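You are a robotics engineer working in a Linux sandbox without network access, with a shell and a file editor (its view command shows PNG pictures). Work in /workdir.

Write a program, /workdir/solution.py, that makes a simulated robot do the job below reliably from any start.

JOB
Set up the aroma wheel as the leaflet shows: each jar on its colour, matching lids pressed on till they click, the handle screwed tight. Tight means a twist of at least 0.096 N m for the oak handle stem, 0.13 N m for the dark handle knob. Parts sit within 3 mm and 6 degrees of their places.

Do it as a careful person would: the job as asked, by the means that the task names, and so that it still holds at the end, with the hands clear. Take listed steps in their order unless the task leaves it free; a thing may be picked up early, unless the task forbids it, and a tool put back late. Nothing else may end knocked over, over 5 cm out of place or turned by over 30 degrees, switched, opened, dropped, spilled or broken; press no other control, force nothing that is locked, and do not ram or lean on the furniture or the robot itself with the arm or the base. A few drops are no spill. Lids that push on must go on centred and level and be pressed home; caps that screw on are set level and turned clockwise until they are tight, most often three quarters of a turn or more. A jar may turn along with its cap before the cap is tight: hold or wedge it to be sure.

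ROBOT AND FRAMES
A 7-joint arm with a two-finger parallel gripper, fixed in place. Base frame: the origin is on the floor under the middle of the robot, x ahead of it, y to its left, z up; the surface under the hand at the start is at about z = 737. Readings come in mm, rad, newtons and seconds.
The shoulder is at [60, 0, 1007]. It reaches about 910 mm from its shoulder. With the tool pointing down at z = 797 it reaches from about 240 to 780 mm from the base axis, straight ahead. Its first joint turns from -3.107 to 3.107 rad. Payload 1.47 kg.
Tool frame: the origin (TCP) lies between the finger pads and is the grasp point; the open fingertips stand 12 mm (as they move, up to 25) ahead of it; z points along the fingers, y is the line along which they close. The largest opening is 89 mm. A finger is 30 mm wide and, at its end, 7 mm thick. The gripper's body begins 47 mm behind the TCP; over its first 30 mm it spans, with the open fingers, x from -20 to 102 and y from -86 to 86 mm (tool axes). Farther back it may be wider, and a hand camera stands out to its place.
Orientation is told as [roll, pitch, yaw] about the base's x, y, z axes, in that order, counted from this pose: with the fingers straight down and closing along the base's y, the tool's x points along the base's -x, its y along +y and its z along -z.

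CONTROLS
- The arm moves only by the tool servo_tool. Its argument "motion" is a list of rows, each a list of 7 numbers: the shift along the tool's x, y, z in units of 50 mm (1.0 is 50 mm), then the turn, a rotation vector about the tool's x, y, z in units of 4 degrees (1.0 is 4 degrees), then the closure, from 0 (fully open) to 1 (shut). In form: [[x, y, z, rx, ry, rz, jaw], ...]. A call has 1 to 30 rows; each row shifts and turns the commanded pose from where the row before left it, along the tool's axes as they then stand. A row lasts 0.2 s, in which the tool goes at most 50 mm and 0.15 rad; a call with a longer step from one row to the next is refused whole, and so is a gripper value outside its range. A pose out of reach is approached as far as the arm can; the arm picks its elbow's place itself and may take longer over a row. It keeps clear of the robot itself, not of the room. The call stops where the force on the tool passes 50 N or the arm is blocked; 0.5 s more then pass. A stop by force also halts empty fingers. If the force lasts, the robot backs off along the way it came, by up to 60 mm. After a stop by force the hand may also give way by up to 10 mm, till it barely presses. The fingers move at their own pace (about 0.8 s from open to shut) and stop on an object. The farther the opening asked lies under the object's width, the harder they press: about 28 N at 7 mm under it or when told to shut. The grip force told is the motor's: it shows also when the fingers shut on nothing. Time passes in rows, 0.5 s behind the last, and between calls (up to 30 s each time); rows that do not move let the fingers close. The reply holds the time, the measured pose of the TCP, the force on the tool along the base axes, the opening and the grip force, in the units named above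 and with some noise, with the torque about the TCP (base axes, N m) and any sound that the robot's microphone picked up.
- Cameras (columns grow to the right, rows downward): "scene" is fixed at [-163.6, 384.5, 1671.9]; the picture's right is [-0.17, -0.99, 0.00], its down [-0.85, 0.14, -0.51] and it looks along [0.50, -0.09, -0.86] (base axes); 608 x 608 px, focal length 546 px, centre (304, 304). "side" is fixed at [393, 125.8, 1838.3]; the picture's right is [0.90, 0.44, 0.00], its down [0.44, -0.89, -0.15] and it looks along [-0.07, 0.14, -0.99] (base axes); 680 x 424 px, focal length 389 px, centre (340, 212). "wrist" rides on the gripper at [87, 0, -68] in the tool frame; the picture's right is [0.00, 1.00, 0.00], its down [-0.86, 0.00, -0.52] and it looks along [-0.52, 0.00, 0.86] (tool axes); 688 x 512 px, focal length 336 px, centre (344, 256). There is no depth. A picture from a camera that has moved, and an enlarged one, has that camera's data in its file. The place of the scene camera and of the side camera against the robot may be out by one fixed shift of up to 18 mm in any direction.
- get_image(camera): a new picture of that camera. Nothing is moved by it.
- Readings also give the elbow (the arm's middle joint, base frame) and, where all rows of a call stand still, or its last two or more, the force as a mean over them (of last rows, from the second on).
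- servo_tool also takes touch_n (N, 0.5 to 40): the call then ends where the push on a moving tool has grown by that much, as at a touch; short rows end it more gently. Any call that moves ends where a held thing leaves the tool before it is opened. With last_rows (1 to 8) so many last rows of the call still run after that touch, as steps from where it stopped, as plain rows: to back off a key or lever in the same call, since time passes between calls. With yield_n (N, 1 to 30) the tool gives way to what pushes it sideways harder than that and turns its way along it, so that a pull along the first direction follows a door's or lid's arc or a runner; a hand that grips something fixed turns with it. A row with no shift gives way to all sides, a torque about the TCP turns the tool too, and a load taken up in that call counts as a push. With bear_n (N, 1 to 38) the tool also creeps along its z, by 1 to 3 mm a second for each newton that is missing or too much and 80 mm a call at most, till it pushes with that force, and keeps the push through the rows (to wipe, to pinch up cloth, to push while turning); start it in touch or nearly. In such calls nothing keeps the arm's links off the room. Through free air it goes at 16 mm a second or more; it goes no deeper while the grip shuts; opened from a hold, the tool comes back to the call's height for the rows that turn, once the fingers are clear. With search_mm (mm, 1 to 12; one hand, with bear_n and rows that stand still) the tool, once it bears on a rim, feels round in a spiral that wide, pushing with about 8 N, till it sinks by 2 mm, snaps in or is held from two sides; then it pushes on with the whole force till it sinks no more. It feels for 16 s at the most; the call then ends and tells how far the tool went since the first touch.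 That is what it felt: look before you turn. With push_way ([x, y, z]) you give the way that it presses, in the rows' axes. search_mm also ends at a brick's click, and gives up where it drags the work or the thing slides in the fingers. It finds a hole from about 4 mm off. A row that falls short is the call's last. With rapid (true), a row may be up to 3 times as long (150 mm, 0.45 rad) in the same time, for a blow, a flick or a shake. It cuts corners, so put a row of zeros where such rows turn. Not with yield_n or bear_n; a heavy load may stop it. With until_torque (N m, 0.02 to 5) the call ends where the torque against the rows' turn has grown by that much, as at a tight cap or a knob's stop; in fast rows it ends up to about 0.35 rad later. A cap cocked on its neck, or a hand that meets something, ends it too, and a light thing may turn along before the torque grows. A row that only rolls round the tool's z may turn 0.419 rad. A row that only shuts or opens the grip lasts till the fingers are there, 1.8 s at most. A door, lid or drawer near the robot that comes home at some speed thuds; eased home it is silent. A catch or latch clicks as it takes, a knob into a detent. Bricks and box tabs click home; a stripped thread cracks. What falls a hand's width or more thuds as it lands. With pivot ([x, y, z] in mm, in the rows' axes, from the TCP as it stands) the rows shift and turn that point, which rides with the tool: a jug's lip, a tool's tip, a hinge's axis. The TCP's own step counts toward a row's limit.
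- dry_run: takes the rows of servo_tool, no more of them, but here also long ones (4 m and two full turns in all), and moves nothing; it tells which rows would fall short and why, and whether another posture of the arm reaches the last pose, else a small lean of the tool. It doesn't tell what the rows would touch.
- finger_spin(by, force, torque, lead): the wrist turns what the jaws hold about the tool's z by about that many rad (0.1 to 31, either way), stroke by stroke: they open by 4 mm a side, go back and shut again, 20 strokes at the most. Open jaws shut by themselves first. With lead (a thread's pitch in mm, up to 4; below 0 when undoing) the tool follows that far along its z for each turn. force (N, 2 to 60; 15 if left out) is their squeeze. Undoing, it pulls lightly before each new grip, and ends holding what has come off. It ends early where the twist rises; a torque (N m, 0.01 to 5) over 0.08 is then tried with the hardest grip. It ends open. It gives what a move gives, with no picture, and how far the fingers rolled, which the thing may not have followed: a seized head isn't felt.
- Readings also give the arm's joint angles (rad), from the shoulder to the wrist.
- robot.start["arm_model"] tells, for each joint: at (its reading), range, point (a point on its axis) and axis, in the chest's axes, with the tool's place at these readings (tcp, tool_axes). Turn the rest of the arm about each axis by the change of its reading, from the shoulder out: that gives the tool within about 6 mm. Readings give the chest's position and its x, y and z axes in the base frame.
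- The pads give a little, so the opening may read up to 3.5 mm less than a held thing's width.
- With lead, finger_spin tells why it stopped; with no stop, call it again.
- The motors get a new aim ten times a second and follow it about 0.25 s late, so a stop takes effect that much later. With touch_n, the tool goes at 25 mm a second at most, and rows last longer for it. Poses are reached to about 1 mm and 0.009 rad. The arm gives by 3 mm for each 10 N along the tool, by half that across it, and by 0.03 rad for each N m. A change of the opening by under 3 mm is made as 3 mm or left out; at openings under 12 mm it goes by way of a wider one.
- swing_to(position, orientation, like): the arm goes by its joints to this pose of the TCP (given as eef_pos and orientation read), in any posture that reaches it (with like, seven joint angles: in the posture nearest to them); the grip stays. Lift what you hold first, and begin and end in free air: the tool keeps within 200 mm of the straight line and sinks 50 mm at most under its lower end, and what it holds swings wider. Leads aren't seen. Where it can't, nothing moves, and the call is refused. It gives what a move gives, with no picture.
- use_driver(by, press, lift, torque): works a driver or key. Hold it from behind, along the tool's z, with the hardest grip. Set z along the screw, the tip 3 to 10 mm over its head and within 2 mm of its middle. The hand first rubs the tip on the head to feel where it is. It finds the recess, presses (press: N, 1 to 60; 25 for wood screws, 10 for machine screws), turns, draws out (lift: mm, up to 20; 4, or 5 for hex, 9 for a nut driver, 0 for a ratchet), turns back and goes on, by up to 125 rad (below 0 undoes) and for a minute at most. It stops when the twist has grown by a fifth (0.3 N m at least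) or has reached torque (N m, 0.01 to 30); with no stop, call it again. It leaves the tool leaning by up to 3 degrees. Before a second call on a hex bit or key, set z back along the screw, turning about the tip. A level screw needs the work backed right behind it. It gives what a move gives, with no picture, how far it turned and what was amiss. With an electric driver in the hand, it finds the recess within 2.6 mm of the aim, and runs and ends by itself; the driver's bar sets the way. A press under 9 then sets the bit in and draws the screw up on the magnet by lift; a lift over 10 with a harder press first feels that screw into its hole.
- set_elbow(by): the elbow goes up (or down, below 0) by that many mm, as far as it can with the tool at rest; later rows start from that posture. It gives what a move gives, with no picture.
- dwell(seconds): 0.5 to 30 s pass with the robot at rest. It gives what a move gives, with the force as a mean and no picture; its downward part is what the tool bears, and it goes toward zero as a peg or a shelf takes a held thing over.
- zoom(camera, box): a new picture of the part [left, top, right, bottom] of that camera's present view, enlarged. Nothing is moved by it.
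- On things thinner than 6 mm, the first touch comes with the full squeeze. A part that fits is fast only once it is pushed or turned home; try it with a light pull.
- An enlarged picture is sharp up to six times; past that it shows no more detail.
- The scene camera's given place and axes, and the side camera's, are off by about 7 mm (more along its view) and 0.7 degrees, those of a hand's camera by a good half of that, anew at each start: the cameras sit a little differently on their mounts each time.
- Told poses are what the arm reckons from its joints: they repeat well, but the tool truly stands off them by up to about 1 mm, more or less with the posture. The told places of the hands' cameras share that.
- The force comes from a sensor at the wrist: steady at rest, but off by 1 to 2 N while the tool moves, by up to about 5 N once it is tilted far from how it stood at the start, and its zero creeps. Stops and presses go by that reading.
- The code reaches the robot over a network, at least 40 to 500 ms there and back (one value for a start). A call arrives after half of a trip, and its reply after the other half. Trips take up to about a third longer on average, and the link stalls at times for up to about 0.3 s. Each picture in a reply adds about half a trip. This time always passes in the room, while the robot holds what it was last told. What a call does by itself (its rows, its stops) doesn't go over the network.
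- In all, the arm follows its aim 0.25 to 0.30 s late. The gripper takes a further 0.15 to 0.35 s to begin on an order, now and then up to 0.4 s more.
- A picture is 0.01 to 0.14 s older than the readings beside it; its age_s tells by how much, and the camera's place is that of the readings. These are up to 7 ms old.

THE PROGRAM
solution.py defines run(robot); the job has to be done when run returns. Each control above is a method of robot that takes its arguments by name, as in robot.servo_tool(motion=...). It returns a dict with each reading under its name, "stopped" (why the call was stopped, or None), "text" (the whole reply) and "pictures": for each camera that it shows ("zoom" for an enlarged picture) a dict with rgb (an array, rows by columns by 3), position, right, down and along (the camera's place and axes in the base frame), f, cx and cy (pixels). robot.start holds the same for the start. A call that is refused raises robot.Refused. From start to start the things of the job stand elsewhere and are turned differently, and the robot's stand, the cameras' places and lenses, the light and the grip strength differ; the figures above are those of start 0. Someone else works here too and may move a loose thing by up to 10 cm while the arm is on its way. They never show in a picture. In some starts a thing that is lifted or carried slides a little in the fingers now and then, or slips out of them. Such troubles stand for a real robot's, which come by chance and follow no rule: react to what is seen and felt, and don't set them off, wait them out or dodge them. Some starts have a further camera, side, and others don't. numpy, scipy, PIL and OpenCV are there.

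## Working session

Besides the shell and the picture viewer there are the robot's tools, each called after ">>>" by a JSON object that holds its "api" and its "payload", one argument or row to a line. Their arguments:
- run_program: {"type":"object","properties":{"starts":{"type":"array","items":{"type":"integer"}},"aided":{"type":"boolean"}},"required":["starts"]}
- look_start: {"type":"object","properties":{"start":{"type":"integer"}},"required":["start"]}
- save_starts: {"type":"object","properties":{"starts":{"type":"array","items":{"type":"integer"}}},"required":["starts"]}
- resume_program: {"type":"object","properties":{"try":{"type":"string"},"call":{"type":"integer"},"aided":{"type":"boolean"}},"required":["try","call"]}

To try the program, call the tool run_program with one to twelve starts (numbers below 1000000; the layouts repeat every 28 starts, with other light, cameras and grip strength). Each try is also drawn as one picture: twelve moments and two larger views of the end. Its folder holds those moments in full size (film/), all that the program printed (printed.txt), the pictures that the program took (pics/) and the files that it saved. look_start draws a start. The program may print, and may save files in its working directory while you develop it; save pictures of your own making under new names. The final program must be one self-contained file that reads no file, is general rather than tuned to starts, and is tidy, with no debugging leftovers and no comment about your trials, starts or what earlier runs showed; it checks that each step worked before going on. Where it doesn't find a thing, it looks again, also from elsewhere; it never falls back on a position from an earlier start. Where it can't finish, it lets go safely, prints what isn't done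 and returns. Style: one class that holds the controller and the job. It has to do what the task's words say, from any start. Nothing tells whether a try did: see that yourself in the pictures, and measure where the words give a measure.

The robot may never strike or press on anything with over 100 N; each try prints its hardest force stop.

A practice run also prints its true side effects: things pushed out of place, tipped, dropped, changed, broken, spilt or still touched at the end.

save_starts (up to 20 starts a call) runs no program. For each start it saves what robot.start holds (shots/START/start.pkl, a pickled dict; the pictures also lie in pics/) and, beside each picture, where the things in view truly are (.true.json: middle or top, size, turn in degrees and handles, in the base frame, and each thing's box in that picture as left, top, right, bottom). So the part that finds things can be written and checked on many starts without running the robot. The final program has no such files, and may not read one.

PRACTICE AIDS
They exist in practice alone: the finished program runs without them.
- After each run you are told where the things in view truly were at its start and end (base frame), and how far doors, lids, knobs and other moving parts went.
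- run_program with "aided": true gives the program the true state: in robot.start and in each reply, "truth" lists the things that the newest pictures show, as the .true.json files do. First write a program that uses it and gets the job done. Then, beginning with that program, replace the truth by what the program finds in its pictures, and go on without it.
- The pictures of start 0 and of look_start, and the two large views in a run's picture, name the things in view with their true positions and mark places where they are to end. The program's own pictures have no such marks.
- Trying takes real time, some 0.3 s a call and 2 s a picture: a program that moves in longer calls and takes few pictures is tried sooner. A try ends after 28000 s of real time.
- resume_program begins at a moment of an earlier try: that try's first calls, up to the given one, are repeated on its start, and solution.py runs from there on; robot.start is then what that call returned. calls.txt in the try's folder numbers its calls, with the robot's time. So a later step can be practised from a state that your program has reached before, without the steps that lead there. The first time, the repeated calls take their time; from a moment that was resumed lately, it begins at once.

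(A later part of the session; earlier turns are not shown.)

```bash
cd /workdir/dev && wc -l *.py && cat build.sh && cat p0_head.py
```

```text
   48 base.py
   50 cal.py
   10 data.py
   45 dbg.py
   13 ed.py
   10 mont.py
  183 p0_head.py
  120 p1_motion.py
  192 p2_vision.py
  214 p3_parts.py
  237 p4_plan.py
  120 p5_job.py
   22 prof.py
   25 prof2.py
   12 sheet.py
   19 stats.py
   24 t1.py
   18 t2.py
   22 test_survey.py
 1384 total
#!/bin/bash
cd /workdir/dev
if [ "$1" = final ]; then
  cat p0_head.py p1_motion.py p2_vision.py p3_parts.py p4_plan.py p5_job.py | grep -v '# DEBUG' | sed -e :a -e '/^\n*$/{$d;N;ba' -e '}' > ../solution.py
  printf '\n\ndef run(robot):\n    AromaWheelJob(robot).run()\n' >> ../solution.py
else cat p0_head.py p1_motion.py p2_vision.py p3_parts.py p4_plan.py p5_job.py dbg.py $1 > ../solution.py; fi
python3 -m py_compile ../solution.py
"""Sets up the aroma wheel in the leaflet's order: stem, collar, knob, the jars, the lids.

Lengths are in mm, angles in rad, forces in N and torques in N m, in the robot's base frame.
"""
from functools import lru_cache
from types import SimpleNamespace

import cv2
import numpy as np
from scipy.optimize import least_squares
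from scipy.spatial.transform import Rotation

UP = np.array([0.0, 0.0, 1.0])

# The robot.
SHOULDER = np.array([60.0, 0.0, 1007.0])
NOMINAL_TABLE = 737.0
FULL_OPENING = 88.7
UPPER_ARM, FOREARM, FOREARM_CRANK, WRIST_OFFSET, HAND_LENGTH = 297.7, 351.2, 0.2225, 76.0, 247.0
MAX_STRETCH, ROLL_LIMIT = 638.0, 2.8
CAMERA_PLACE = np.array([87.0, 0.0, -68.5])
CAMERA_AXIS = np.array([-0.517, 0.0, 0.856])

# The wheel. SECTORS runs anticlockwise from the wheel's zero direction.
SECTORS = ("orange", "pink", "red", "purple", "blue", "white", "yellow", "green")
LEAFLET_ORDER = ("pink", "orange", "green", "yellow", "white", "blue", "purple", "red")
WHEEL_RADIUS, WHEEL_HEIGHT = 118.0, 18.0
PRINT_INNER, PRINT_OUTER = 35.8, 114.3
SEAT_CIRCLE, SEAT_HEIGHT = 72.0, 12.0
BOSS_TOP, STUD_TOP = 21.0, 37.0
PAINT = {"orange": (190, 105, 40), "pink": (200, 125, 155), "red": (160, 35, 35), "purple": (85, 45, 125),
         "blue": (45, 85, 175), "white": (190, 190, 185), "yellow": (195, 165, 40), "green": (60, 135, 55)}

# The parts: convex pieces given as (radius, height) profiles round an axis that starts at the foot.
SHAPES = {
    "jar": (((15, 0), (16, 1), (16, 39), (15, 40)), ((12, 40), (12, 47.5), (10.3, 50))),
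    "lid": (((16.6, 0), (17, 0.5), (17, 15), (16, 16)),),
    "collar": (((21.5, 0), (22, 0.5), (22, 8), (21, 9)),),
    "knob": (((15.5, 0), (16, 0.5), (16, 22), (13.5, 28), (7, 31.5)),),
    "stem": (((12, 0), (13, 1), (13, 74.5), (11.5, 76)), ((3.8, 76), (3.8, 93.5), (2.8, 95))),
}

# The leaflet, an A3 sheet that leans back on its stand.
LEAFLET_WIDTH, LEAFLET_LENGTH, LEAFLET_SLOPE = 420.0, 300.0, np.radians(60)

# Colours, once a picture is balanced so that the table's wood has the colour WOOD:
# name -> (least hue, greatest hue in degrees, least saturation), counted from NEUTRAL.
WOOD = np.array([140, 128, 92], dtype=np.float32)
NEUTRAL = np.array([-0.005, 0.035], dtype=np.float32)
HUES = {"pink": (-35, 14, 0.07), "red": (14, 41, 0.14), "orange": (41, 63, 0.2), "yellow": (70, 100, 0.18),
        "green": (115, 175, 0.09), "blue": (-135, -86, 0.07), "purple": (-86, -40, 0.07), "brass": (60, 90, 0.18),
        "oak": (45, 72, 0.07)}


def wrap(angle):
    return (angle + np.pi) % (2 * np.pi) - np.pi


def unit(vector):
    return vector / np.maximum(np.linalg.norm(vector, axis=-1, keepdims=True), 1e-9)


def level(angle):
    """The horizontal unit vector(s) at that angle from the base's x."""
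    return np.stack([np.cos(angle), np.sin(angle), np.zeros_like(angle, dtype=float)], axis=-1)


def bearing(vector):
    return np.arctan2(vector[1], vector[0])


def span(vector):
    """Horizontal length."""
    return np.linalg.norm(np.asarray(vector)[..., :2], axis=-1)


def turn(rotation_vector):
    return Rotation.from_rotvec(rotation_vector).as_matrix()


def turn_between(first, second):
    """The rotation vector that takes one unit vector to another by the shortest way."""
    axis = np.cross(first, second)
    return unit(axis) * np.arctan2(np.linalg.norm(axis), first @ second)


def hand_axes(heading, lean=0.0):
    """Tool axes with the camera on the side `heading` and the fingers pointing toward that side by `lean`."""
    x = level(heading) * np.cos(lean) + UP * np.sin(lean)
    z = level(heading) * np.sin(lean) - UP * np.cos(lean)
    return np.column_stack([x, np.cross(z, x), z])


def radius_of(kind):
    return max(radius for radius, _ in SHAPES[kind][0])


def height_of(kind):
    return SHAPES[kind][-1][-1][1]


def across(axis, angles):
    """Unit vectors square to the axis, at these angles round it."""
    first = unit(np.cross(axis, [1.0, 0.0, 0.0] if abs(axis[2]) > 0.7 else UP))
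    return np.cos(angles)[:, None] * first + np.sin(angles)[:, None] * np.cross(axis, first)


def tip_ahead(opening):
    """How far the fingertips, which swing on 55 mm links, stand ahead of the TCP."""
    return np.sqrt(55.0 ** 2 - (35.5 - (FULL_OPENING - opening) / 2) ** 2) - 30.0


def hand_boxes(opening):
    """The hand as boxes (low corner, high corner) in the tool frame: finger parts first."""
    half, tip = opening / 2, tip_ahead(opening)
    finger = [((-16, half, tip - 40), (16, half + 7, tip)),
              ((-8, half + 7, tip - 40), (8, half + 14, tip - 8)),
              ((-15, half, -47), (15, half + 18, tip - 39)),
              ((-7, half + 18, -78), (7, 57 + opening / 3, tip - 53))]
    mirrored = [((low[0], -high[1], low[2]), (high[0], -low[1], high[2])) for low, high in finger]
    body = [((-27, -51, -85), (29, 51, -47)), ((-39, -51, -190), (39, 51, -85)),
            ((-57, -17, -120), (-30, 17, -81)), ((73, -16, -100), (108, 16, -64))]
    return np.array(finger + mirrored + body, dtype=float)


@lru_cache(maxsize=None)
def hand_points(opening):
    """Points all over the hand, in the tool frame."""
    clouds = []
    for index, (low, high) in enumerate(hand_boxes(opening)):
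        pitch = 6 if index in (0, 1, 4, 5) else 13
        ticks = [np.linspace(a, b, int((b - a) / pitch) + 2) for a, b in zip(low, high)]
        cloud = np.stack(np.meshgrid(*ticks), axis=-1).reshape(-1, 3)
        clouds.append(cloud[((cloud == low) | (cloud == high)).any(axis=1)])
    return np.vstack(clouds)


def posture(position, axes):
    """The arm's elbow-up posture for a tool pose: its wrist, forearm, last joint, and whether it is easy to take."""
    pointing = axes[:, 2]
    flange = position - pointing * HAND_LENGTH
    inward = offset = turn(turn_between(-UP, pointing)) @ -level(bearing(flange - SHOULDER))
    for _ in range(4):
        wrist = flange + offset * WRIST_OFFSET
        stretch = np.linalg.norm(wrist - SHOULDER)
        out = unit(wrist - SHOULDER)
        cosine = (FOREARM ** 2 + stretch ** 2 - UPPER_ARM ** 2) / (2 * FOREARM * stretch)
        dip = np.arccos(np.clip(cosine, -1, 1)) + FOREARM_CRANK
        forearm = out * np.cos(dip) - unit(UP - out * out[2]) * np.sin(dip)
        bend = pointing * (forearm @ pointing) - forearm
        offset = unit(bend)
    roll = np.arctan2(-offset @ axes[:, 1], -offset @ axes[:, 0])
    easy = 170 < stretch < MAX_STRETCH and abs(roll) < ROLL_LIMIT and bend @ inward > 0.15
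    return SimpleNamespace(flange=flange, wrist=wrist, forearm=forearm, roll=roll, stretch=stretch, easy=easy)


def cylinder_distance(points, foot, axis, radius, height):
    along = (points - foot) @ axis
    radial = np.sqrt(np.maximum(((points - foot) ** 2).sum(axis=-1) - along ** 2, 0)) - radius
    axial = np.abs(along - height / 2) - height / 2
    return np.hypot(np.maximum(radial, 0), np.maximum(axial, 0)) + np.minimum(np.maximum(radial, axial), 0)


class AromaWheelJob:
    """The controller and the job."""

    def __init__(self, robot):
        self.robot = robot
        self.read(robot.start)
        self.aim = (self.position, self.axes)
        self.closure = 0.0
        self.held = None
        self.camera_error = np.zeros(6)
        self.table = NOMINAL_TABLE
        self.hub = None
        self.wheel_yaw = 0.0
        self.wood = self.chroma(WOOD)
        self.leaflet = None
        kinds = [("stem", "oak"), ("collar", "brass"), ("knob", "dark")]
        kinds += [(kind, colour) for kind in ("jar", "lid") for colour in LEAFLET_ORDER]
        self.parts = [SimpleNamespace(name=f"{colour} {kind}", kind=kind, colour=colour, foot=None, axis=UP,
                                      fitted=False) for kind, colour in kinds]
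```

```bash
cd /workdir/dev && cat p1_motion.py p2_vision.py
```

```text
    # ------------------------------------------------------------------ moving

    def read(self, reply):
        self.reply = reply
        self.position = np.array(reply["eef_pos"], dtype=float)
        self.axes = Rotation.from_euler("xyz", reply["orientation"]).as_matrix() @ np.diag([-1.0, 1.0, -1.0])
        self.opening = reply["width"]
        self.force = np.array(reply["contact_force"], dtype=float)
        return reply

    def follow(self, poses, **options):
        """Sends the tool through the poses, one row each. Tells why it was stopped, if it was."""
        for first in range(0, len(poses), 30):
            rows = []
            for position, axes in poses[first:first + 30]:
                shift = self.aim[1].T @ (position - self.aim[0]) / 50
                spin = Rotation.from_matrix(self.aim[1].T @ axes).as_rotvec(degrees=True) / 4
                rows.append(np.r_[shift, spin, self.closure].tolist())
                self.aim = (position, axes)
            stopped = self.read(self.robot.servo_tool(motion=rows, **options))["stopped"]
            self.correct_aim(1.0 if stopped else 0.3)
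            if stopped:
                return stopped
        return None

    def correct_aim(self, share):
        """Rows count from the commanded pose, which is not told: keeps its estimate near the measured pose."""
        shift, spin = self.position - self.aim[0], Rotation.from_matrix(self.axes @ self.aim[1].T).as_rotvec()
        if np.linalg.norm(shift) > 2 or np.linalg.norm(spin) > 0.02:
            share = 1.0
        self.aim = (self.aim[0] + shift * share, turn(spin * share) @ self.aim[1])

    def line(self, start, end, step=30.0):
        """Poses along the straight line between two poses."""
        spin = Rotation.from_matrix(end[1] @ start[1].T).as_rotvec()
        count = int(max(np.linalg.norm(end[0] - start[0]) / step, np.linalg.norm(spin) / 0.12)) + 1
        return [(start[0] + (end[0] - start[0]) * s, turn(spin * s) @ start[1])
                for s in np.arange(1, count + 1) / count]

    def move(self, position, axes, step=20.0):
        return self.follow(self.line(self.aim, (position, axes), step) + [(position, axes)])

    def feel(self, position, axes, force, step=4.0):
        """Goes toward the pose till it gets there or meets that force. Tells whether it met it."""
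        return bool(self.follow(self.line(self.aim, (position, axes), step), touch_n=force))

    def settle(self, position, axes):
        """Goes to a near pose in free air, closely."""
        for _ in range(3):
            self.move(position, axes)
            if span(self.position - position) < 0.7:
                break

    def rise(self, height):
        self.move(self.aim[0] + UP * height, self.aim[1])

    @staticmethod
    def to_polar(position, axes):
        """A pose as bearing, radius and height about the first joint, the tool's lean (2) and the wrist's roll."""
        angle = bearing(position - SHOULDER)
        local = turn(-UP * angle) @ axes
        lean = turn_between(-UP, local[:, 2])
        roll = bearing(turn(-lean) @ local[:, 0])
        return np.array([angle, span(position - SHOULDER), position[2], lean[0], lean[1], roll])

    @staticmethod
    def from_polar(polar):
        angle, radius, height, lean_x, lean_y, roll = polar
        position = np.r_[SHOULDER[:2], height] + level(angle) * radius
        return position, turn(UP * angle) @ turn([lean_x, lean_y, 0.0]) @ hand_axes(roll)

    def arc(self, start, end):
        """Poses round the robot's base between two poses; the wrist never rolls through its stop."""
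        first, last = self.to_polar(*start), self.to_polar(*end)
        wrist = -self.reply["joint angles"][6]
        first[5] = wrist + wrap(first[5] - wrist)
        roll = posture(*end).roll
        if abs(last[5]) > 2:
            last[5] = roll + wrap(last[5] - roll)
        change = last - first
        length = np.linalg.norm([change[0] * max(first[1], last[1]), change[1], change[2]])
        leaning = max(np.linalg.norm(first[3:5]), np.linalg.norm(last[3:5]))
        spin = np.hypot(change[0] + change[5], np.linalg.norm(change[3:5])) + abs(change[0]) * leaning
        count = int(max(length / 40, spin / 0.115)) + 1
        return [self.from_polar(first + change * s) for s in np.arange(1, count + 1) / count]

    def travel(self, position, axes):
        """Goes up, across over everything on the table, and down to the pose."""
        goal = (position, axes)
        tallest = max([70.0] + [part.foot[2] - self.table + height_of(part.kind) * part.axis[2]
                                for part in self.parts if part.foot is not None])
        points = self.moving_points(self.opening)
        hanging = -min((points @ pose[1][2]).min() for pose in self.arc(self.aim, goal) + [self.aim])
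        for height in self.table + tallest + hanging + np.arange(15, 260, 40):
            start, end = ((place + UP * max(0.0, height - place[2]), held) for place, held in (self.aim, goal))
            arc = self.arc(start, end)
            if self.leaflet is None or all(self.leaflet_distance(p + points @ a.T).min() > 12 for p, a in arc):
                break
        stopped = self.follow(self.line(self.aim, start) + arc + self.line(end, goal) + [goal])
        if not stopped and not self.is_at(goal):
            stopped = self.move(*goal)
        if stopped or not self.is_at(goal):
            raise RuntimeError("the arm did not get to where it was sent")

    def is_at(self, pose):
        return (np.linalg.norm(self.position - pose[0]) < 4
                and Rotation.from_matrix(self.axes.T @ pose[1]).magnitude() < 0.03)

    def grip(self, opening):
        self.closure = float(np.clip(1 - opening / FULL_OPENING, 0, 1))
        self.follow([(self.position, self.axes)])

    def ask_opening(self, opening):
        """Sets the opening that the fingers take during the next move."""
        self.closure = float(np.clip(1 - opening / FULL_OPENING, 0, 1))

    def grip(self, opening):
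        self.ask_opening(opening)
        self.follow([self.aim])

    # ------------------------------------------------------------------ pictures

    def mount(self, view, error):
        """Sets the view's place and axes from the told ones and the camera's error on its mount."""
        view.origin = view.told_origin + view.told_axes @ error[:3]
        view.axes = view.told_axes @ turn(error[3:])
        return view

    def make_view(self, picture, on_hand):
        left, _, right = np.linalg.svd(np.column_stack([picture["right"], picture["down"], picture["along"]]))
        rgb = cv2.GaussianBlur(np.asarray(picture["rgb"], dtype=np.float32), (0, 0), 0.7)
        view = SimpleNamespace(rgb=rgb, f=picture["f"], centre=np.array([picture["cx"], picture["cy"]]) - 0.5,
                               told_origin=np.array(picture["position"], dtype=float), told_axes=left @ right,
                               clear=np.ones(rgb.shape[:2], np.uint8), masks=None)
        self.mount(view, self.camera_error if on_hand else np.zeros(6))
        if on_hand:
            for box in hand_boxes(self.opening)[:9]:
                corners = np.stack(np.meshgrid(*(box + [[-1], [1]]).T), axis=-1).reshape(-1, 3)
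                self.fill(view.clear, self.project(view, self.position + corners @ self.axes.T), 0)
        return view

    def shoot(self, camera="wrist"):
        return self.make_view(self.robot.get_image(camera=camera)["pictures"][camera], camera == "wrist")

    def magnify(self, view, points):
        """An enlarged picture of the points from where the hand's view was just taken."""
        pixels = self.project(view, points)
        size = np.array(view.rgb.shape[1::-1])
        box = np.clip([pixels.min(axis=0) - 30, pixels.max(axis=0) + 30], 0, size).astype(int)
        return self.make_view(self.robot.zoom(camera="wrist", box=box.ravel().tolist())["pictures"]["zoom"], True)

    @staticmethod
    def project(view, points):
        local = (points - view.origin) @ view.axes
        return view.centre + view.f * local[..., :2] / np.maximum(local[..., 2:], 1.0)

    @staticmethod
    def cast(view, pixels, height):
        """Where the pixels' rays meet the level plane at that height."""
        flat = (np.asarray(pixels) - view.centre) / view.f
        rays = np.concatenate([flat, np.ones_like(flat[..., :1])], axis=-1) @ view.axes.T
        return view.origin + rays * (height - view.origin[2]) / np.minimum(rays[..., 2:], -1e-3)

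    @staticmethod
    def sample(image, pixels):
        """The image's values at a 2-D array of pixels; zero outside it."""
        return cv2.remap(image, np.clip(pixels, -9, 9999).astype(np.float32), None, cv2.INTER_LINEAR)

    @staticmethod
    def fill(mask, pixels, value):
        hull = cv2.convexHull(np.round(np.clip(pixels.reshape(-1, 2), -3000, 3000) * 8).astype(np.int32))
        cv2.fillConvexPoly(mask, hull, value, shift=3)

    @staticmethod
    def chroma(rgb):
        """Two opponent colours (red-green, yellow-blue) that do not depend on brightness."""
        red, green, blue = np.moveaxis(np.asarray(rgb, dtype=np.float32), -1, 0)
        total = red + green + blue + 12
        return np.stack([(red - green) / total, (red + green - 2 * blue) / total / np.float32(3 ** 0.5)], axis=-1)

    @staticmethod
    def grid(centre, reach, cell):
        """A level square of points round the centre."""
        steps = np.arange(-reach, reach + cell / 2, cell)
        x, y = np.meshgrid(steps, steps)
        return centre + np.stack([x, y, np.zeros_like(x)], axis=-1)

    def view_pose(self, target, heading, lean, distance):
        axes = hand_axes(heading, lean)
        return target - axes @ (CAMERA_PLACE + CAMERA_AXIS * distance), axes

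    # ------------------------------------------------------------------ the wheel

    def spot_wheel(self, views, centre, reach, cell):
        """Matches the wheel's colours against the views seen from above: (score, middle, yaw)."""
        points = self.grid(np.r_[centre[:2], self.table + WHEEL_HEIGHT], reach, cell)
        maps = []
        for view in views:
            pixels = self.project(view, points)
            maps.append(self.sample(self.chroma(view.rgb) * view.clear[..., None], pixels))
        patch = self.grid(np.zeros(3), cell * (PRINT_OUTER // cell), cell)
        printed = (span(patch) > PRINT_INNER) & (span(patch) < PRINT_OUTER)
        colours = self.chroma([PAINT[name] for name in SECTORS])
        colours -= colours.mean(axis=0)
        best = (-1.0, None, None)
        for yaw in np.radians(np.arange(0, 360, 5)):
            sector = ((np.arctan2(patch[..., 1], patch[..., 0]) - yaw) // (np.pi / 4)).astype(int) % 8
            template = (colours[sector] * printed[..., None]).astype(np.float32)
            score = cv2.matchTemplate(sum(maps), template, cv2.TM_CCORR) / (template ** 2).sum()
            row, column = np.add(np.unravel_index(score.argmax(), score.shape), len(patch) // 2)
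            if score.max() > best[0]:
                best = (score.max(), points[row, column], yaw)
        return best

    @staticmethod
    def wheel_print(pose):
        """Points on the borders of the coloured sectors, with directions from the black into the colour."""
        borders = pose[3] + np.radians(np.arange(0, 360, 45))
        inner = level((borders[:, None] + np.radians(np.arange(4.5, 41, 6))).ravel())
        outer = level((borders[:, None] + np.radians(np.arange(2.5, 43, 2.5))).ravel())
        points, normals = [inner * PRINT_INNER, outer * PRINT_OUTER], [inner, -outer]
        for radius in np.arange(40, 113, 6):
            for side in (1, -1):
                normals.append(level(borders + side * np.pi / 2))
                points.append(level(borders) * radius + normals[-1] * (0.4 + 0.008 * radius))
        return np.vstack(points) + pose[:3], np.vstack(normals)

    def image_normals(self, view, points, tangents, outward):
        pixels = self.project(view, points)
        normals = unit((self.project(view, points + tangents * 0.1) - pixels)[:, ::-1] * [1, -1])
        sense = np.sign(((self.project(view, points + outward * 0.1) - pixels) * normals).sum(axis=1))
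        return pixels, normals * sense[:, None]

    @staticmethod
    def peaks(strength, offsets):
        """For each row of strengths: the offset of its peak, its height, and whether it is a true peak."""
        index = strength[:, 1:-1].argmax(axis=1) + 1
        before, peak, after = (strength[np.arange(len(index)), index + shift] for shift in (-1, 0, 1))
        between = 0.5 * (before - after) / np.minimum(before - 2 * peak + after, -1e-6)
        return offsets[index] + between * (offsets[1] - offsets[0]), peak, (peak >= before) & (peak >= after)

    def wheel_edges(self, view, pose, reach):
        """Looks for the printed edges within `reach` pixels of where they should be."""
        points, outward = self.wheel_print(pose)
        pixels, normals = self.image_normals(view, points, np.cross(outward, UP), outward)
        offsets = np.arange(-reach, reach + 0.01, 0.25)
        probes = pixels[:, None] + normals[:, None] * offsets[:, None]
        value = self.sample(view.rgb, probes).max(axis=2)
        shift, height, found = self.peaks(value[:, 4:] - value[:, :-4], offsets[2:-2])
        found &= (height > 3) & self.sample(view.clear, probes).all(axis=1)
        return (pixels + normals * shift[:, None])[found], normals[found], found

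    def wheel_misfit(self, view, pose, edges):
        pixels, normals, found = edges
        return ((self.project(view, self.wheel_print(pose)[0][found]) - pixels) * normals).sum(axis=1)

    def fit_wheel(self, view, pose, reaches, height_known=True):
        """Fits the wheel's (x, y, z, yaw) to one view. Gives the pose and how many edge points agree with it."""
        guess, freedom = pose, np.array([50, 50, 0.01 if height_known else 50, 1])
        for reach in reaches:
            edges = self.wheel_edges(view, pose, reach)
            pose = least_squares(lambda x: np.r_[self.wheel_misfit(view, x, edges), (x - guess) / freedom], pose,
                                 loss="soft_l1", f_scale=reach / 10, x_scale=freedom).x
        return pose, int((np.abs(self.wheel_misfit(view, pose, edges)) < 0.7).sum())

    def find_wheel(self):
        """Finds the wheel roughly in the first pictures, else by looking round with the hand camera."""
        views = [self.make_view(picture, name == "wrist") for name, picture in self.robot.start["pictures"].items()]
        ahead = bearing(self.position - SHOULDER)
        for angle in ahead + np.array([0.0, 0.5, -0.5, 1.0, -1.0]):
            score, middle, _ = self.spot_wheel(views, SHOULDER, 900, 6.0)
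            if score > 0.3:
                view = self.look_at(middle, bearing(middle - SHOULDER) + 1.5, 0.3, 330)
                score, middle, yaw = self.spot_wheel([view], middle, 300, 3.0)
                if score > 0.4:
                    self.hub, self.wheel_yaw = middle - UP * WHEEL_HEIGHT, yaw
                    return
            views = [self.look_over(angle), self.shoot("scene")]
        raise RuntimeError("the wheel was not found")

    def calibrate(self, near_views, wide_views):
        """Fits the hand camera's error, the wheel's pose and the table's height to views from several sides."""
        views, edges = list(near_views), []
        for view in views:
            _, middle, yaw = self.spot_wheel([view], self.hub, 170, 2.0)
            pose, _ = self.fit_wheel(view, np.r_[middle, yaw], (12, 8, 5, 3), height_known=False)
            edges.append(self.wheel_edges(view, pose, 3))
        guess = state = np.r_[pose, np.zeros(6)]
        freedom = np.array([50, 50, 50, 1, 5, 5, 5, 0.02, 0.02, 0.02])

        def misfit(x):
            gaps = [self.wheel_misfit(self.mount(view, x[4:]), x[:4], seen) for view, seen in zip(views, edges)]
            return np.concatenate(gaps + [(x - guess) / freedom])

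        for reach in (2.5, 6, 4, 2.5, 2.5):
            state = least_squares(misfit, state, loss="soft_l1", f_scale=0.3, x_scale=freedom).x
            if reach > 2.5:
                views = near_views + wide_views
            edges = [self.wheel_edges(self.mount(view, state[4:]), state[:4], reach) for view in views]
        self.camera_error, self.wheel_yaw = state[4:], state[3]
        self.hub = state[:3] - UP * WHEEL_HEIGHT
        self.table = self.hub[2]
        return (np.abs(misfit(state)) < 0.7).sum() > 250 * len(near_views)

    def look_at(self, target, heading, lean, distance):
        self.travel(*self.view_pose(target, heading, lean, distance))
        return self.shoot()

    def look_over(self, angle, radius=500.0):
        """A wide view of the table at that bearing and distance from the robot."""
        return self.look_at(np.r_[SHOULDER[:2], self.table] + level(angle) * radius, angle, 0.5, 440)
```

```bash
cd /workdir/dev && cat p3_parts.py
```

```text
    # ------------------------------------------------------------------ seeing the parts

    def learn_wood(self, views):
        """Takes the wood's colour from the table round the wheel."""
        ring = self.hub + level(np.arange(0, 6.28, 0.05))[None] * np.arange(135, 175, 8)[:, None, None]
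        colours = [self.sample(view.rgb, pixels)[self.sample(view.clear, pixels) > 0]
                   for view, pixels in ((view, self.project(view, ring)) for view in views)]
        self.wood = np.median(self.chroma(np.vstack(colours)), axis=0)

    def masks(self, view):
        """For each colour name, the pixels that have it once the picture is balanced on the wood round them."""
        if view.masks is None:
            small = cv2.resize(view.rgb, None, fx=0.25, fy=0.25, interpolation=cv2.INTER_AREA)
            on_wood = (np.linalg.norm(self.chroma(small) - self.wood, axis=2) < 0.03).astype(np.float32)
            usual = np.median(small[on_wood > 0], axis=0) if on_wood.any() else WOOD
            on_wood *= small.sum(axis=2) > 0.55 * usual.sum()
            local = cv2.GaussianBlur(small * on_wood[..., None], (0, 0), 12) + 0.01 * usual
            local /= cv2.GaussianBlur(on_wood, (0, 0), 12)[..., None] + 0.01
            balanced = cv2.GaussianBlur(view.rgb, (0, 0), 0.7) / cv2.resize(local, view.rgb.shape[1::-1]) * WOOD
            chroma, light = self.chroma(balanced), balanced.sum(axis=2) / WOOD.sum()
            tint, off_wood = chroma - NEUTRAL, chroma - self.chroma(WOOD)
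            hue, saturation = np.degrees(np.arctan2(tint[..., 1], tint[..., 0])), np.linalg.norm(tint, axis=2)
            masks = {name: (hue > low) & (hue <= high) & (saturation > least)
                     for name, (low, high, least) in HUES.items()}
            masks["oak"] &= (off_wood @ [1.0, -0.1] > 0.013) & (saturation < 0.27) & (light > 0.3)
            masks["white"] = (saturation < 0.05) & (light > 0.6)
            masks["dark"] = (light < 0.5) & ((saturation < 0.06) | ((saturation < 0.22) & (hue > -20) & (hue < 75)))
            masks["wood"] = (np.linalg.norm(off_wood, axis=2) < 0.035) & (light > 0.5)
            view.masks = {name: mask.astype(np.uint8) * view.clear for name, mask in masks.items()}
        return view.masks

    @staticmethod
    def body_points(kind, foot, axis, piece=0, share=1.0):
        """Points on rings round a piece's axis, at that share of its radius and length."""
        radii, heights = np.array(SHAPES[kind][piece], dtype=float).T
        steps = (heights[0] + heights[-1]) / 2 + np.linspace(-0.5, 0.5, 5) * (heights[-1] - heights[0]) * share
        ring = across(axis, np.arange(12) * np.pi / 6) * radii.max() * share
        return (foot + steps[:, None, None] * axis + ring).reshape(-1, 3)

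    @staticmethod
    def outline(kind, foot, axis, eye):
        """The part's outline as seen from the eye: points on it, and outward directions square to the sight."""
        spokes = across(axis, np.arange(40) * np.pi / 20)
        side = unit(np.cross(axis, eye - foot))
        front = np.cross(side, axis)
        outline = []
        for piece in SHAPES[kind]:
            profile = np.array([(0, piece[0][1]), *piece, (0, piece[-1][1])], dtype=float)
            faces = unit(np.diff(profile, axis=0)[:, ::-1] * [1, -1])
            rows = []
            for (radius, height), below, above in zip(piece, faces, faces[1:]):
                points = foot + axis * height + spokes * radius
                facing = [((spokes * face[0] + axis * face[1]) * (eye - points)).sum(axis=1) for face in (below, above)]
                outward = spokes * (below[0] + above[0]) + axis * (below[1] + above[1])
                rows.extend(np.stack([points, np.cross(spokes, axis), outward], axis=1)[facing[0] * facing[1] < 0])
            radius = profile[:, 0].max()
            wall = profile[profile[:, 0] == radius, 1]
            slant = radius / max((eye - foot) @ front, 1e-6)
            if slant < 1:
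                for spoke in front * slant + side * np.sqrt(1 - slant ** 2) * [[1], [-1]]:
                    rows.extend([foot + axis * height + spoke * radius, axis, spoke]
                                for height in np.arange(wall.min() + 1, wall.max(), 2.5))
            rows = np.array(rows)
            rays = rows[:, :1] + unit(rows[:, :1] - eye) * np.arange(-90, 90, 2.0)[:, None] - foot
            for other in (np.array(other).T for other in SHAPES[kind] if other is not piece):
                reach = np.interp(rays @ axis, other[1], other[0], left=0, right=0)
                rows = rows[~(np.linalg.norm(np.cross(rays, axis), axis=2) < reach).any(axis=1)]
            outline.append(rows)
        points, tangents, outward = np.vstack(outline).transpose(1, 0, 2)
        normals = unit(np.cross(tangents, points - eye))
        return points, normals * np.sign((normals * outward).sum(axis=1))[:, None]

    def shares(self, view, points, *names):
        """For each row of points: the share in sight and, of these, the shares with each named colour."""
        pixels = self.project(view, points)
        seen = self.sample(view.clear, pixels).mean(axis=1)
        return [seen] + [self.sample(self.masks(view)[name], pixels).mean(axis=1) / np.maximum(seen, 0.01)
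                         for name in names]

    def likeness(self, part, views, feet, axis):
        """How well, from 0 to 1, the views show this part with its foot at each of the places."""
        foot = feet.mean(axis=0)
        shifts = (feet - foot)[:, None]
        top = foot + axis * height_of(part.kind)
        total, weights = np.zeros(len(feet)), np.full(len(feet), 1e-12)
        for view in views:
            edge, outward = self.outline(part.kind, foot, axis, view.origin)
            body = np.vstack([self.body_points(part.kind, foot, axis, share=0.6), edge - outward * 2])
            pad_shows = part.kind == "jar" and axis @ unit(view.origin - top) > 0.4
            if pad_shows:
                rays = view.origin - body
                on_top = body + rays * ((top - body) @ axis / (rays @ axis))[:, None]
                body = body[np.linalg.norm(on_top - top, axis=1) > 10.5]
            seen, inside, bare = self.shares(view, body + shifts, part.colour, "wood")
            _, outside, wood = self.shares(view, edge + outward * 3.5 + shifts, part.colour, "wood")
            inside = np.minimum(1.4 * inside, np.maximum(inside, 1 - bare))
            if pad_shows:
                inside *= 0.4 + 0.6 * self.shares(view, top + across(axis, np.arange(6.0)) * 4 + shifts, "white")[1]
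            if part.kind == "stem":
                stud = self.body_points("stem", foot, axis, piece=1, share=0.6)
                inside *= 0.7 + 0.3 * self.shares(view, stud + shifts, "brass")[1]
            weight = (seen > 0.8) / np.linalg.norm(view.origin - foot) ** 3
            total += weight * (inside - outside) * np.minimum(1, wood / 0.35)
            weights += weight
        return total / weights

    def search(self, part, views, centre, reach, lying):
        """The likeliest (score, foot, axis) for the part on the table within `reach` of the centre."""
        half = height_of(part.kind) / 2
        cells = self.grid(np.r_[centre[:2], self.table + (radius_of(part.kind) if lying else half)], reach, 2.5)
        hits, seen = np.zeros((2, *cells.shape[:2]), np.float32)
        for view in views:
            pixels = self.project(view, cells)
            hits += self.sample(self.masks(view)[part.colour], pixels)
            seen += self.sample(view.clear, pixels)
        hits *= (span(cells - self.hub) > WHEEL_RADIUS + 8) & (self.leaflet_distance(cells) > 5)
        for other in self.parts:
            if other is not part and other.foot is not None:
                hits *= span(cells - other.foot - other.axis * height_of(other.kind) / 2) > 20
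        likely = cv2.blur(hits / np.maximum(seen, 1), (13, 13)) > 0.15
        count, labels, boxes, _ = cv2.connectedComponentsWithStats(likely.astype(np.uint8))
        best = (0.0, None, UP)
        for label in range(1, count):
            if 4 < boxes[label, cv2.CC_STAT_AREA] < 2500:
                for axis in level(np.radians(np.arange(0, 360, 10))) if lying else [UP]:
                    feet = cells[labels == label] - axis * half
                    scores = self.likeness(part, views, feet, axis)
                    if scores.max() > best[0]:
                        best = (scores.max(), feet[scores.argmax()], axis)
        return best

    def part_edges(self, view, kind, foot, axis, reach):
        """Looks for the part's outline within `reach` mm of where it should be."""
        points, outward = self.outline(kind, foot, axis, view.origin)
        offsets = np.arange(-reach - 1, reach + 1.01, 0.125)
        probes = self.project(view, points[:, None] + outward[:, None] * offsets[:, None])
        rgb = self.sample(view.rgb, probes)
        look = np.dstack([self.chroma(rgb) * 4, np.log(rgb.sum(axis=2) + 30) * 0.7])
        step = look[:, -8:].mean(axis=1) - look[:, :8].mean(axis=1)
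        rise = ((look[:, 6:] - look[:, :-6]) * unit(step)[:, None]).sum(axis=2)
        shift, height, found = self.peaks(rise, offsets[3:-3])
        found &= (height > 0.03) & (np.linalg.norm(step, axis=1) > 0.1) & self.sample(view.clear, probes).all(axis=1)
        edges = points + outward * shift[:, None]
        sights = unit(edges - view.origin)
        normals = unit(outward - sights * (outward * sights).sum(axis=1)[:, None])
        return points[found], edges[found], normals[found], len(points)

    def fit_part(self, view, kind, foot, axis, shifts, turns=(), reaches=(4, 2.5, 1.5)):
        """Fits the part's outline, free along `shifts` and about `turns`: foot, axis and the share that agrees."""
        shifts, turns = np.reshape(shifts, (-1, 3)), np.reshape(turns, (-1, 3))
        pixel = np.linalg.norm(view.origin - foot) / view.f
        for reach in reaches:
            points, edges, normals, count = self.part_edges(view, kind, foot, axis, reach)
            middle = foot + axis * height_of(kind) / 2
            gaps = ((edges - points) * normals).sum(axis=1)
            blur = np.full((len(gaps), 1), pixel / 10)
            effect = np.hstack([normals @ shifts.T, np.cross(points - middle, normals) @ turns.T / 30, blur])
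            change = least_squares(lambda x: np.r_[effect @ x - gaps, x * 0.1], np.zeros(effect.shape[1]),
                                   loss="soft_l1", f_scale=reach / 8).x
            spin = turn(change[len(shifts):-1] @ turns / 30)
            foot, axis = middle + change[:len(shifts)] @ shifts + spin @ (foot - middle), spin @ axis
        return foot, axis, (np.abs(effect @ change - gaps) < max(0.5, pixel)).sum() / count

    def find(self, part, views, centre, reach):
        """Searches the views for a loose part, standing or lying, and notes its pose. Tells whether it was seen."""
        score, foot, axis = self.search(part, views, centre, reach, lying=False)
        if part.kind == "stem" or (score < 0.55 and part.kind in ("jar", "knob")):
            score, foot, axis = max((score, foot, axis), self.search(part, views, centre, reach, lying=True),
                                    key=lambda found: found[0])
        part.score, part.agree = score, 0  # DEBUG
        if score < 0.55:
            return False
        view = max(views, key=lambda view: self.in_sight(view, part.kind, foot, axis) ** 4
                   / np.linalg.norm(view.origin - foot))
        foot, axis, agreement = self.fit_part(view, part.kind, foot, axis, np.eye(3)[:2], [UP] if axis[2] < 0.5 else [])
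        part.agree = agreement  # DEBUG
        if agreement > 0.4:
            part.foot, part.axis = foot, axis
        return agreement > 0.4

    def in_sight(self, view, kind, foot, axis):
        """The share of a part so placed that is in the picture and not behind the hand."""
        return self.shares(view, self.body_points(kind, foot, axis, share=1.2)[None])[0][0]

    def find_leaflet(self, views):
        """Finds the leaflet's lower edge as the straight border of paper beyond the wheel."""
        cells = self.grid(self.hub, 600, 3.0)
        paper, seen = np.zeros((2, *cells.shape[:2]), np.float32)
        for view in views:
            pixels = self.project(view, cells)
            paper += self.sample(self.masks(view)["white"], pixels)
            paper -= self.sample(self.masks(view)["wood"], pixels)
            seen += self.sample(view.clear, pixels)
        paper /= np.maximum(seen, 1)
        sideways, away = np.meshgrid(np.arange(-540, 541, 3.0), np.arange(120, 480, 3.0))
        best = -np.inf
        for angle in bearing(self.hub - SHOULDER) + np.arange(-1.2, 1.2, 0.01):
            points = self.hub + away[..., None] * level(angle) + sideways[..., None] * level(angle + np.pi / 2)
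            strip = self.sample(paper, (points - cells[0, 0])[..., :2] / 3)
            border = np.minimum(strip[4:] + strip[3:-1], -strip[:-4] - strip[1:-3])
            score = cv2.blur(border, (int(LEAFLET_WIDTH / 3) + 1, 1))
            if score.max() > best:
                best = score.max()
                self.leaflet = (points[2:-2][np.unravel_index(score.argmax(), score.shape)], level(angle))
        return best

    def leaflet_distance(self, points):
        """How far the points are from the leaflet and the room under and behind it."""
        middle, back = self.leaflet
        offset = points - middle
        ahead = offset[..., 2] * np.cos(LEAFLET_SLOPE) - offset @ back * np.sin(LEAFLET_SLOPE)
        beside = np.abs(offset @ np.cross(UP, back)) - LEAFLET_WIDTH / 2
        return np.maximum.reduce([ahead, beside, offset[..., 2] - LEAFLET_LENGTH * np.sin(LEAFLET_SLOPE)])
```

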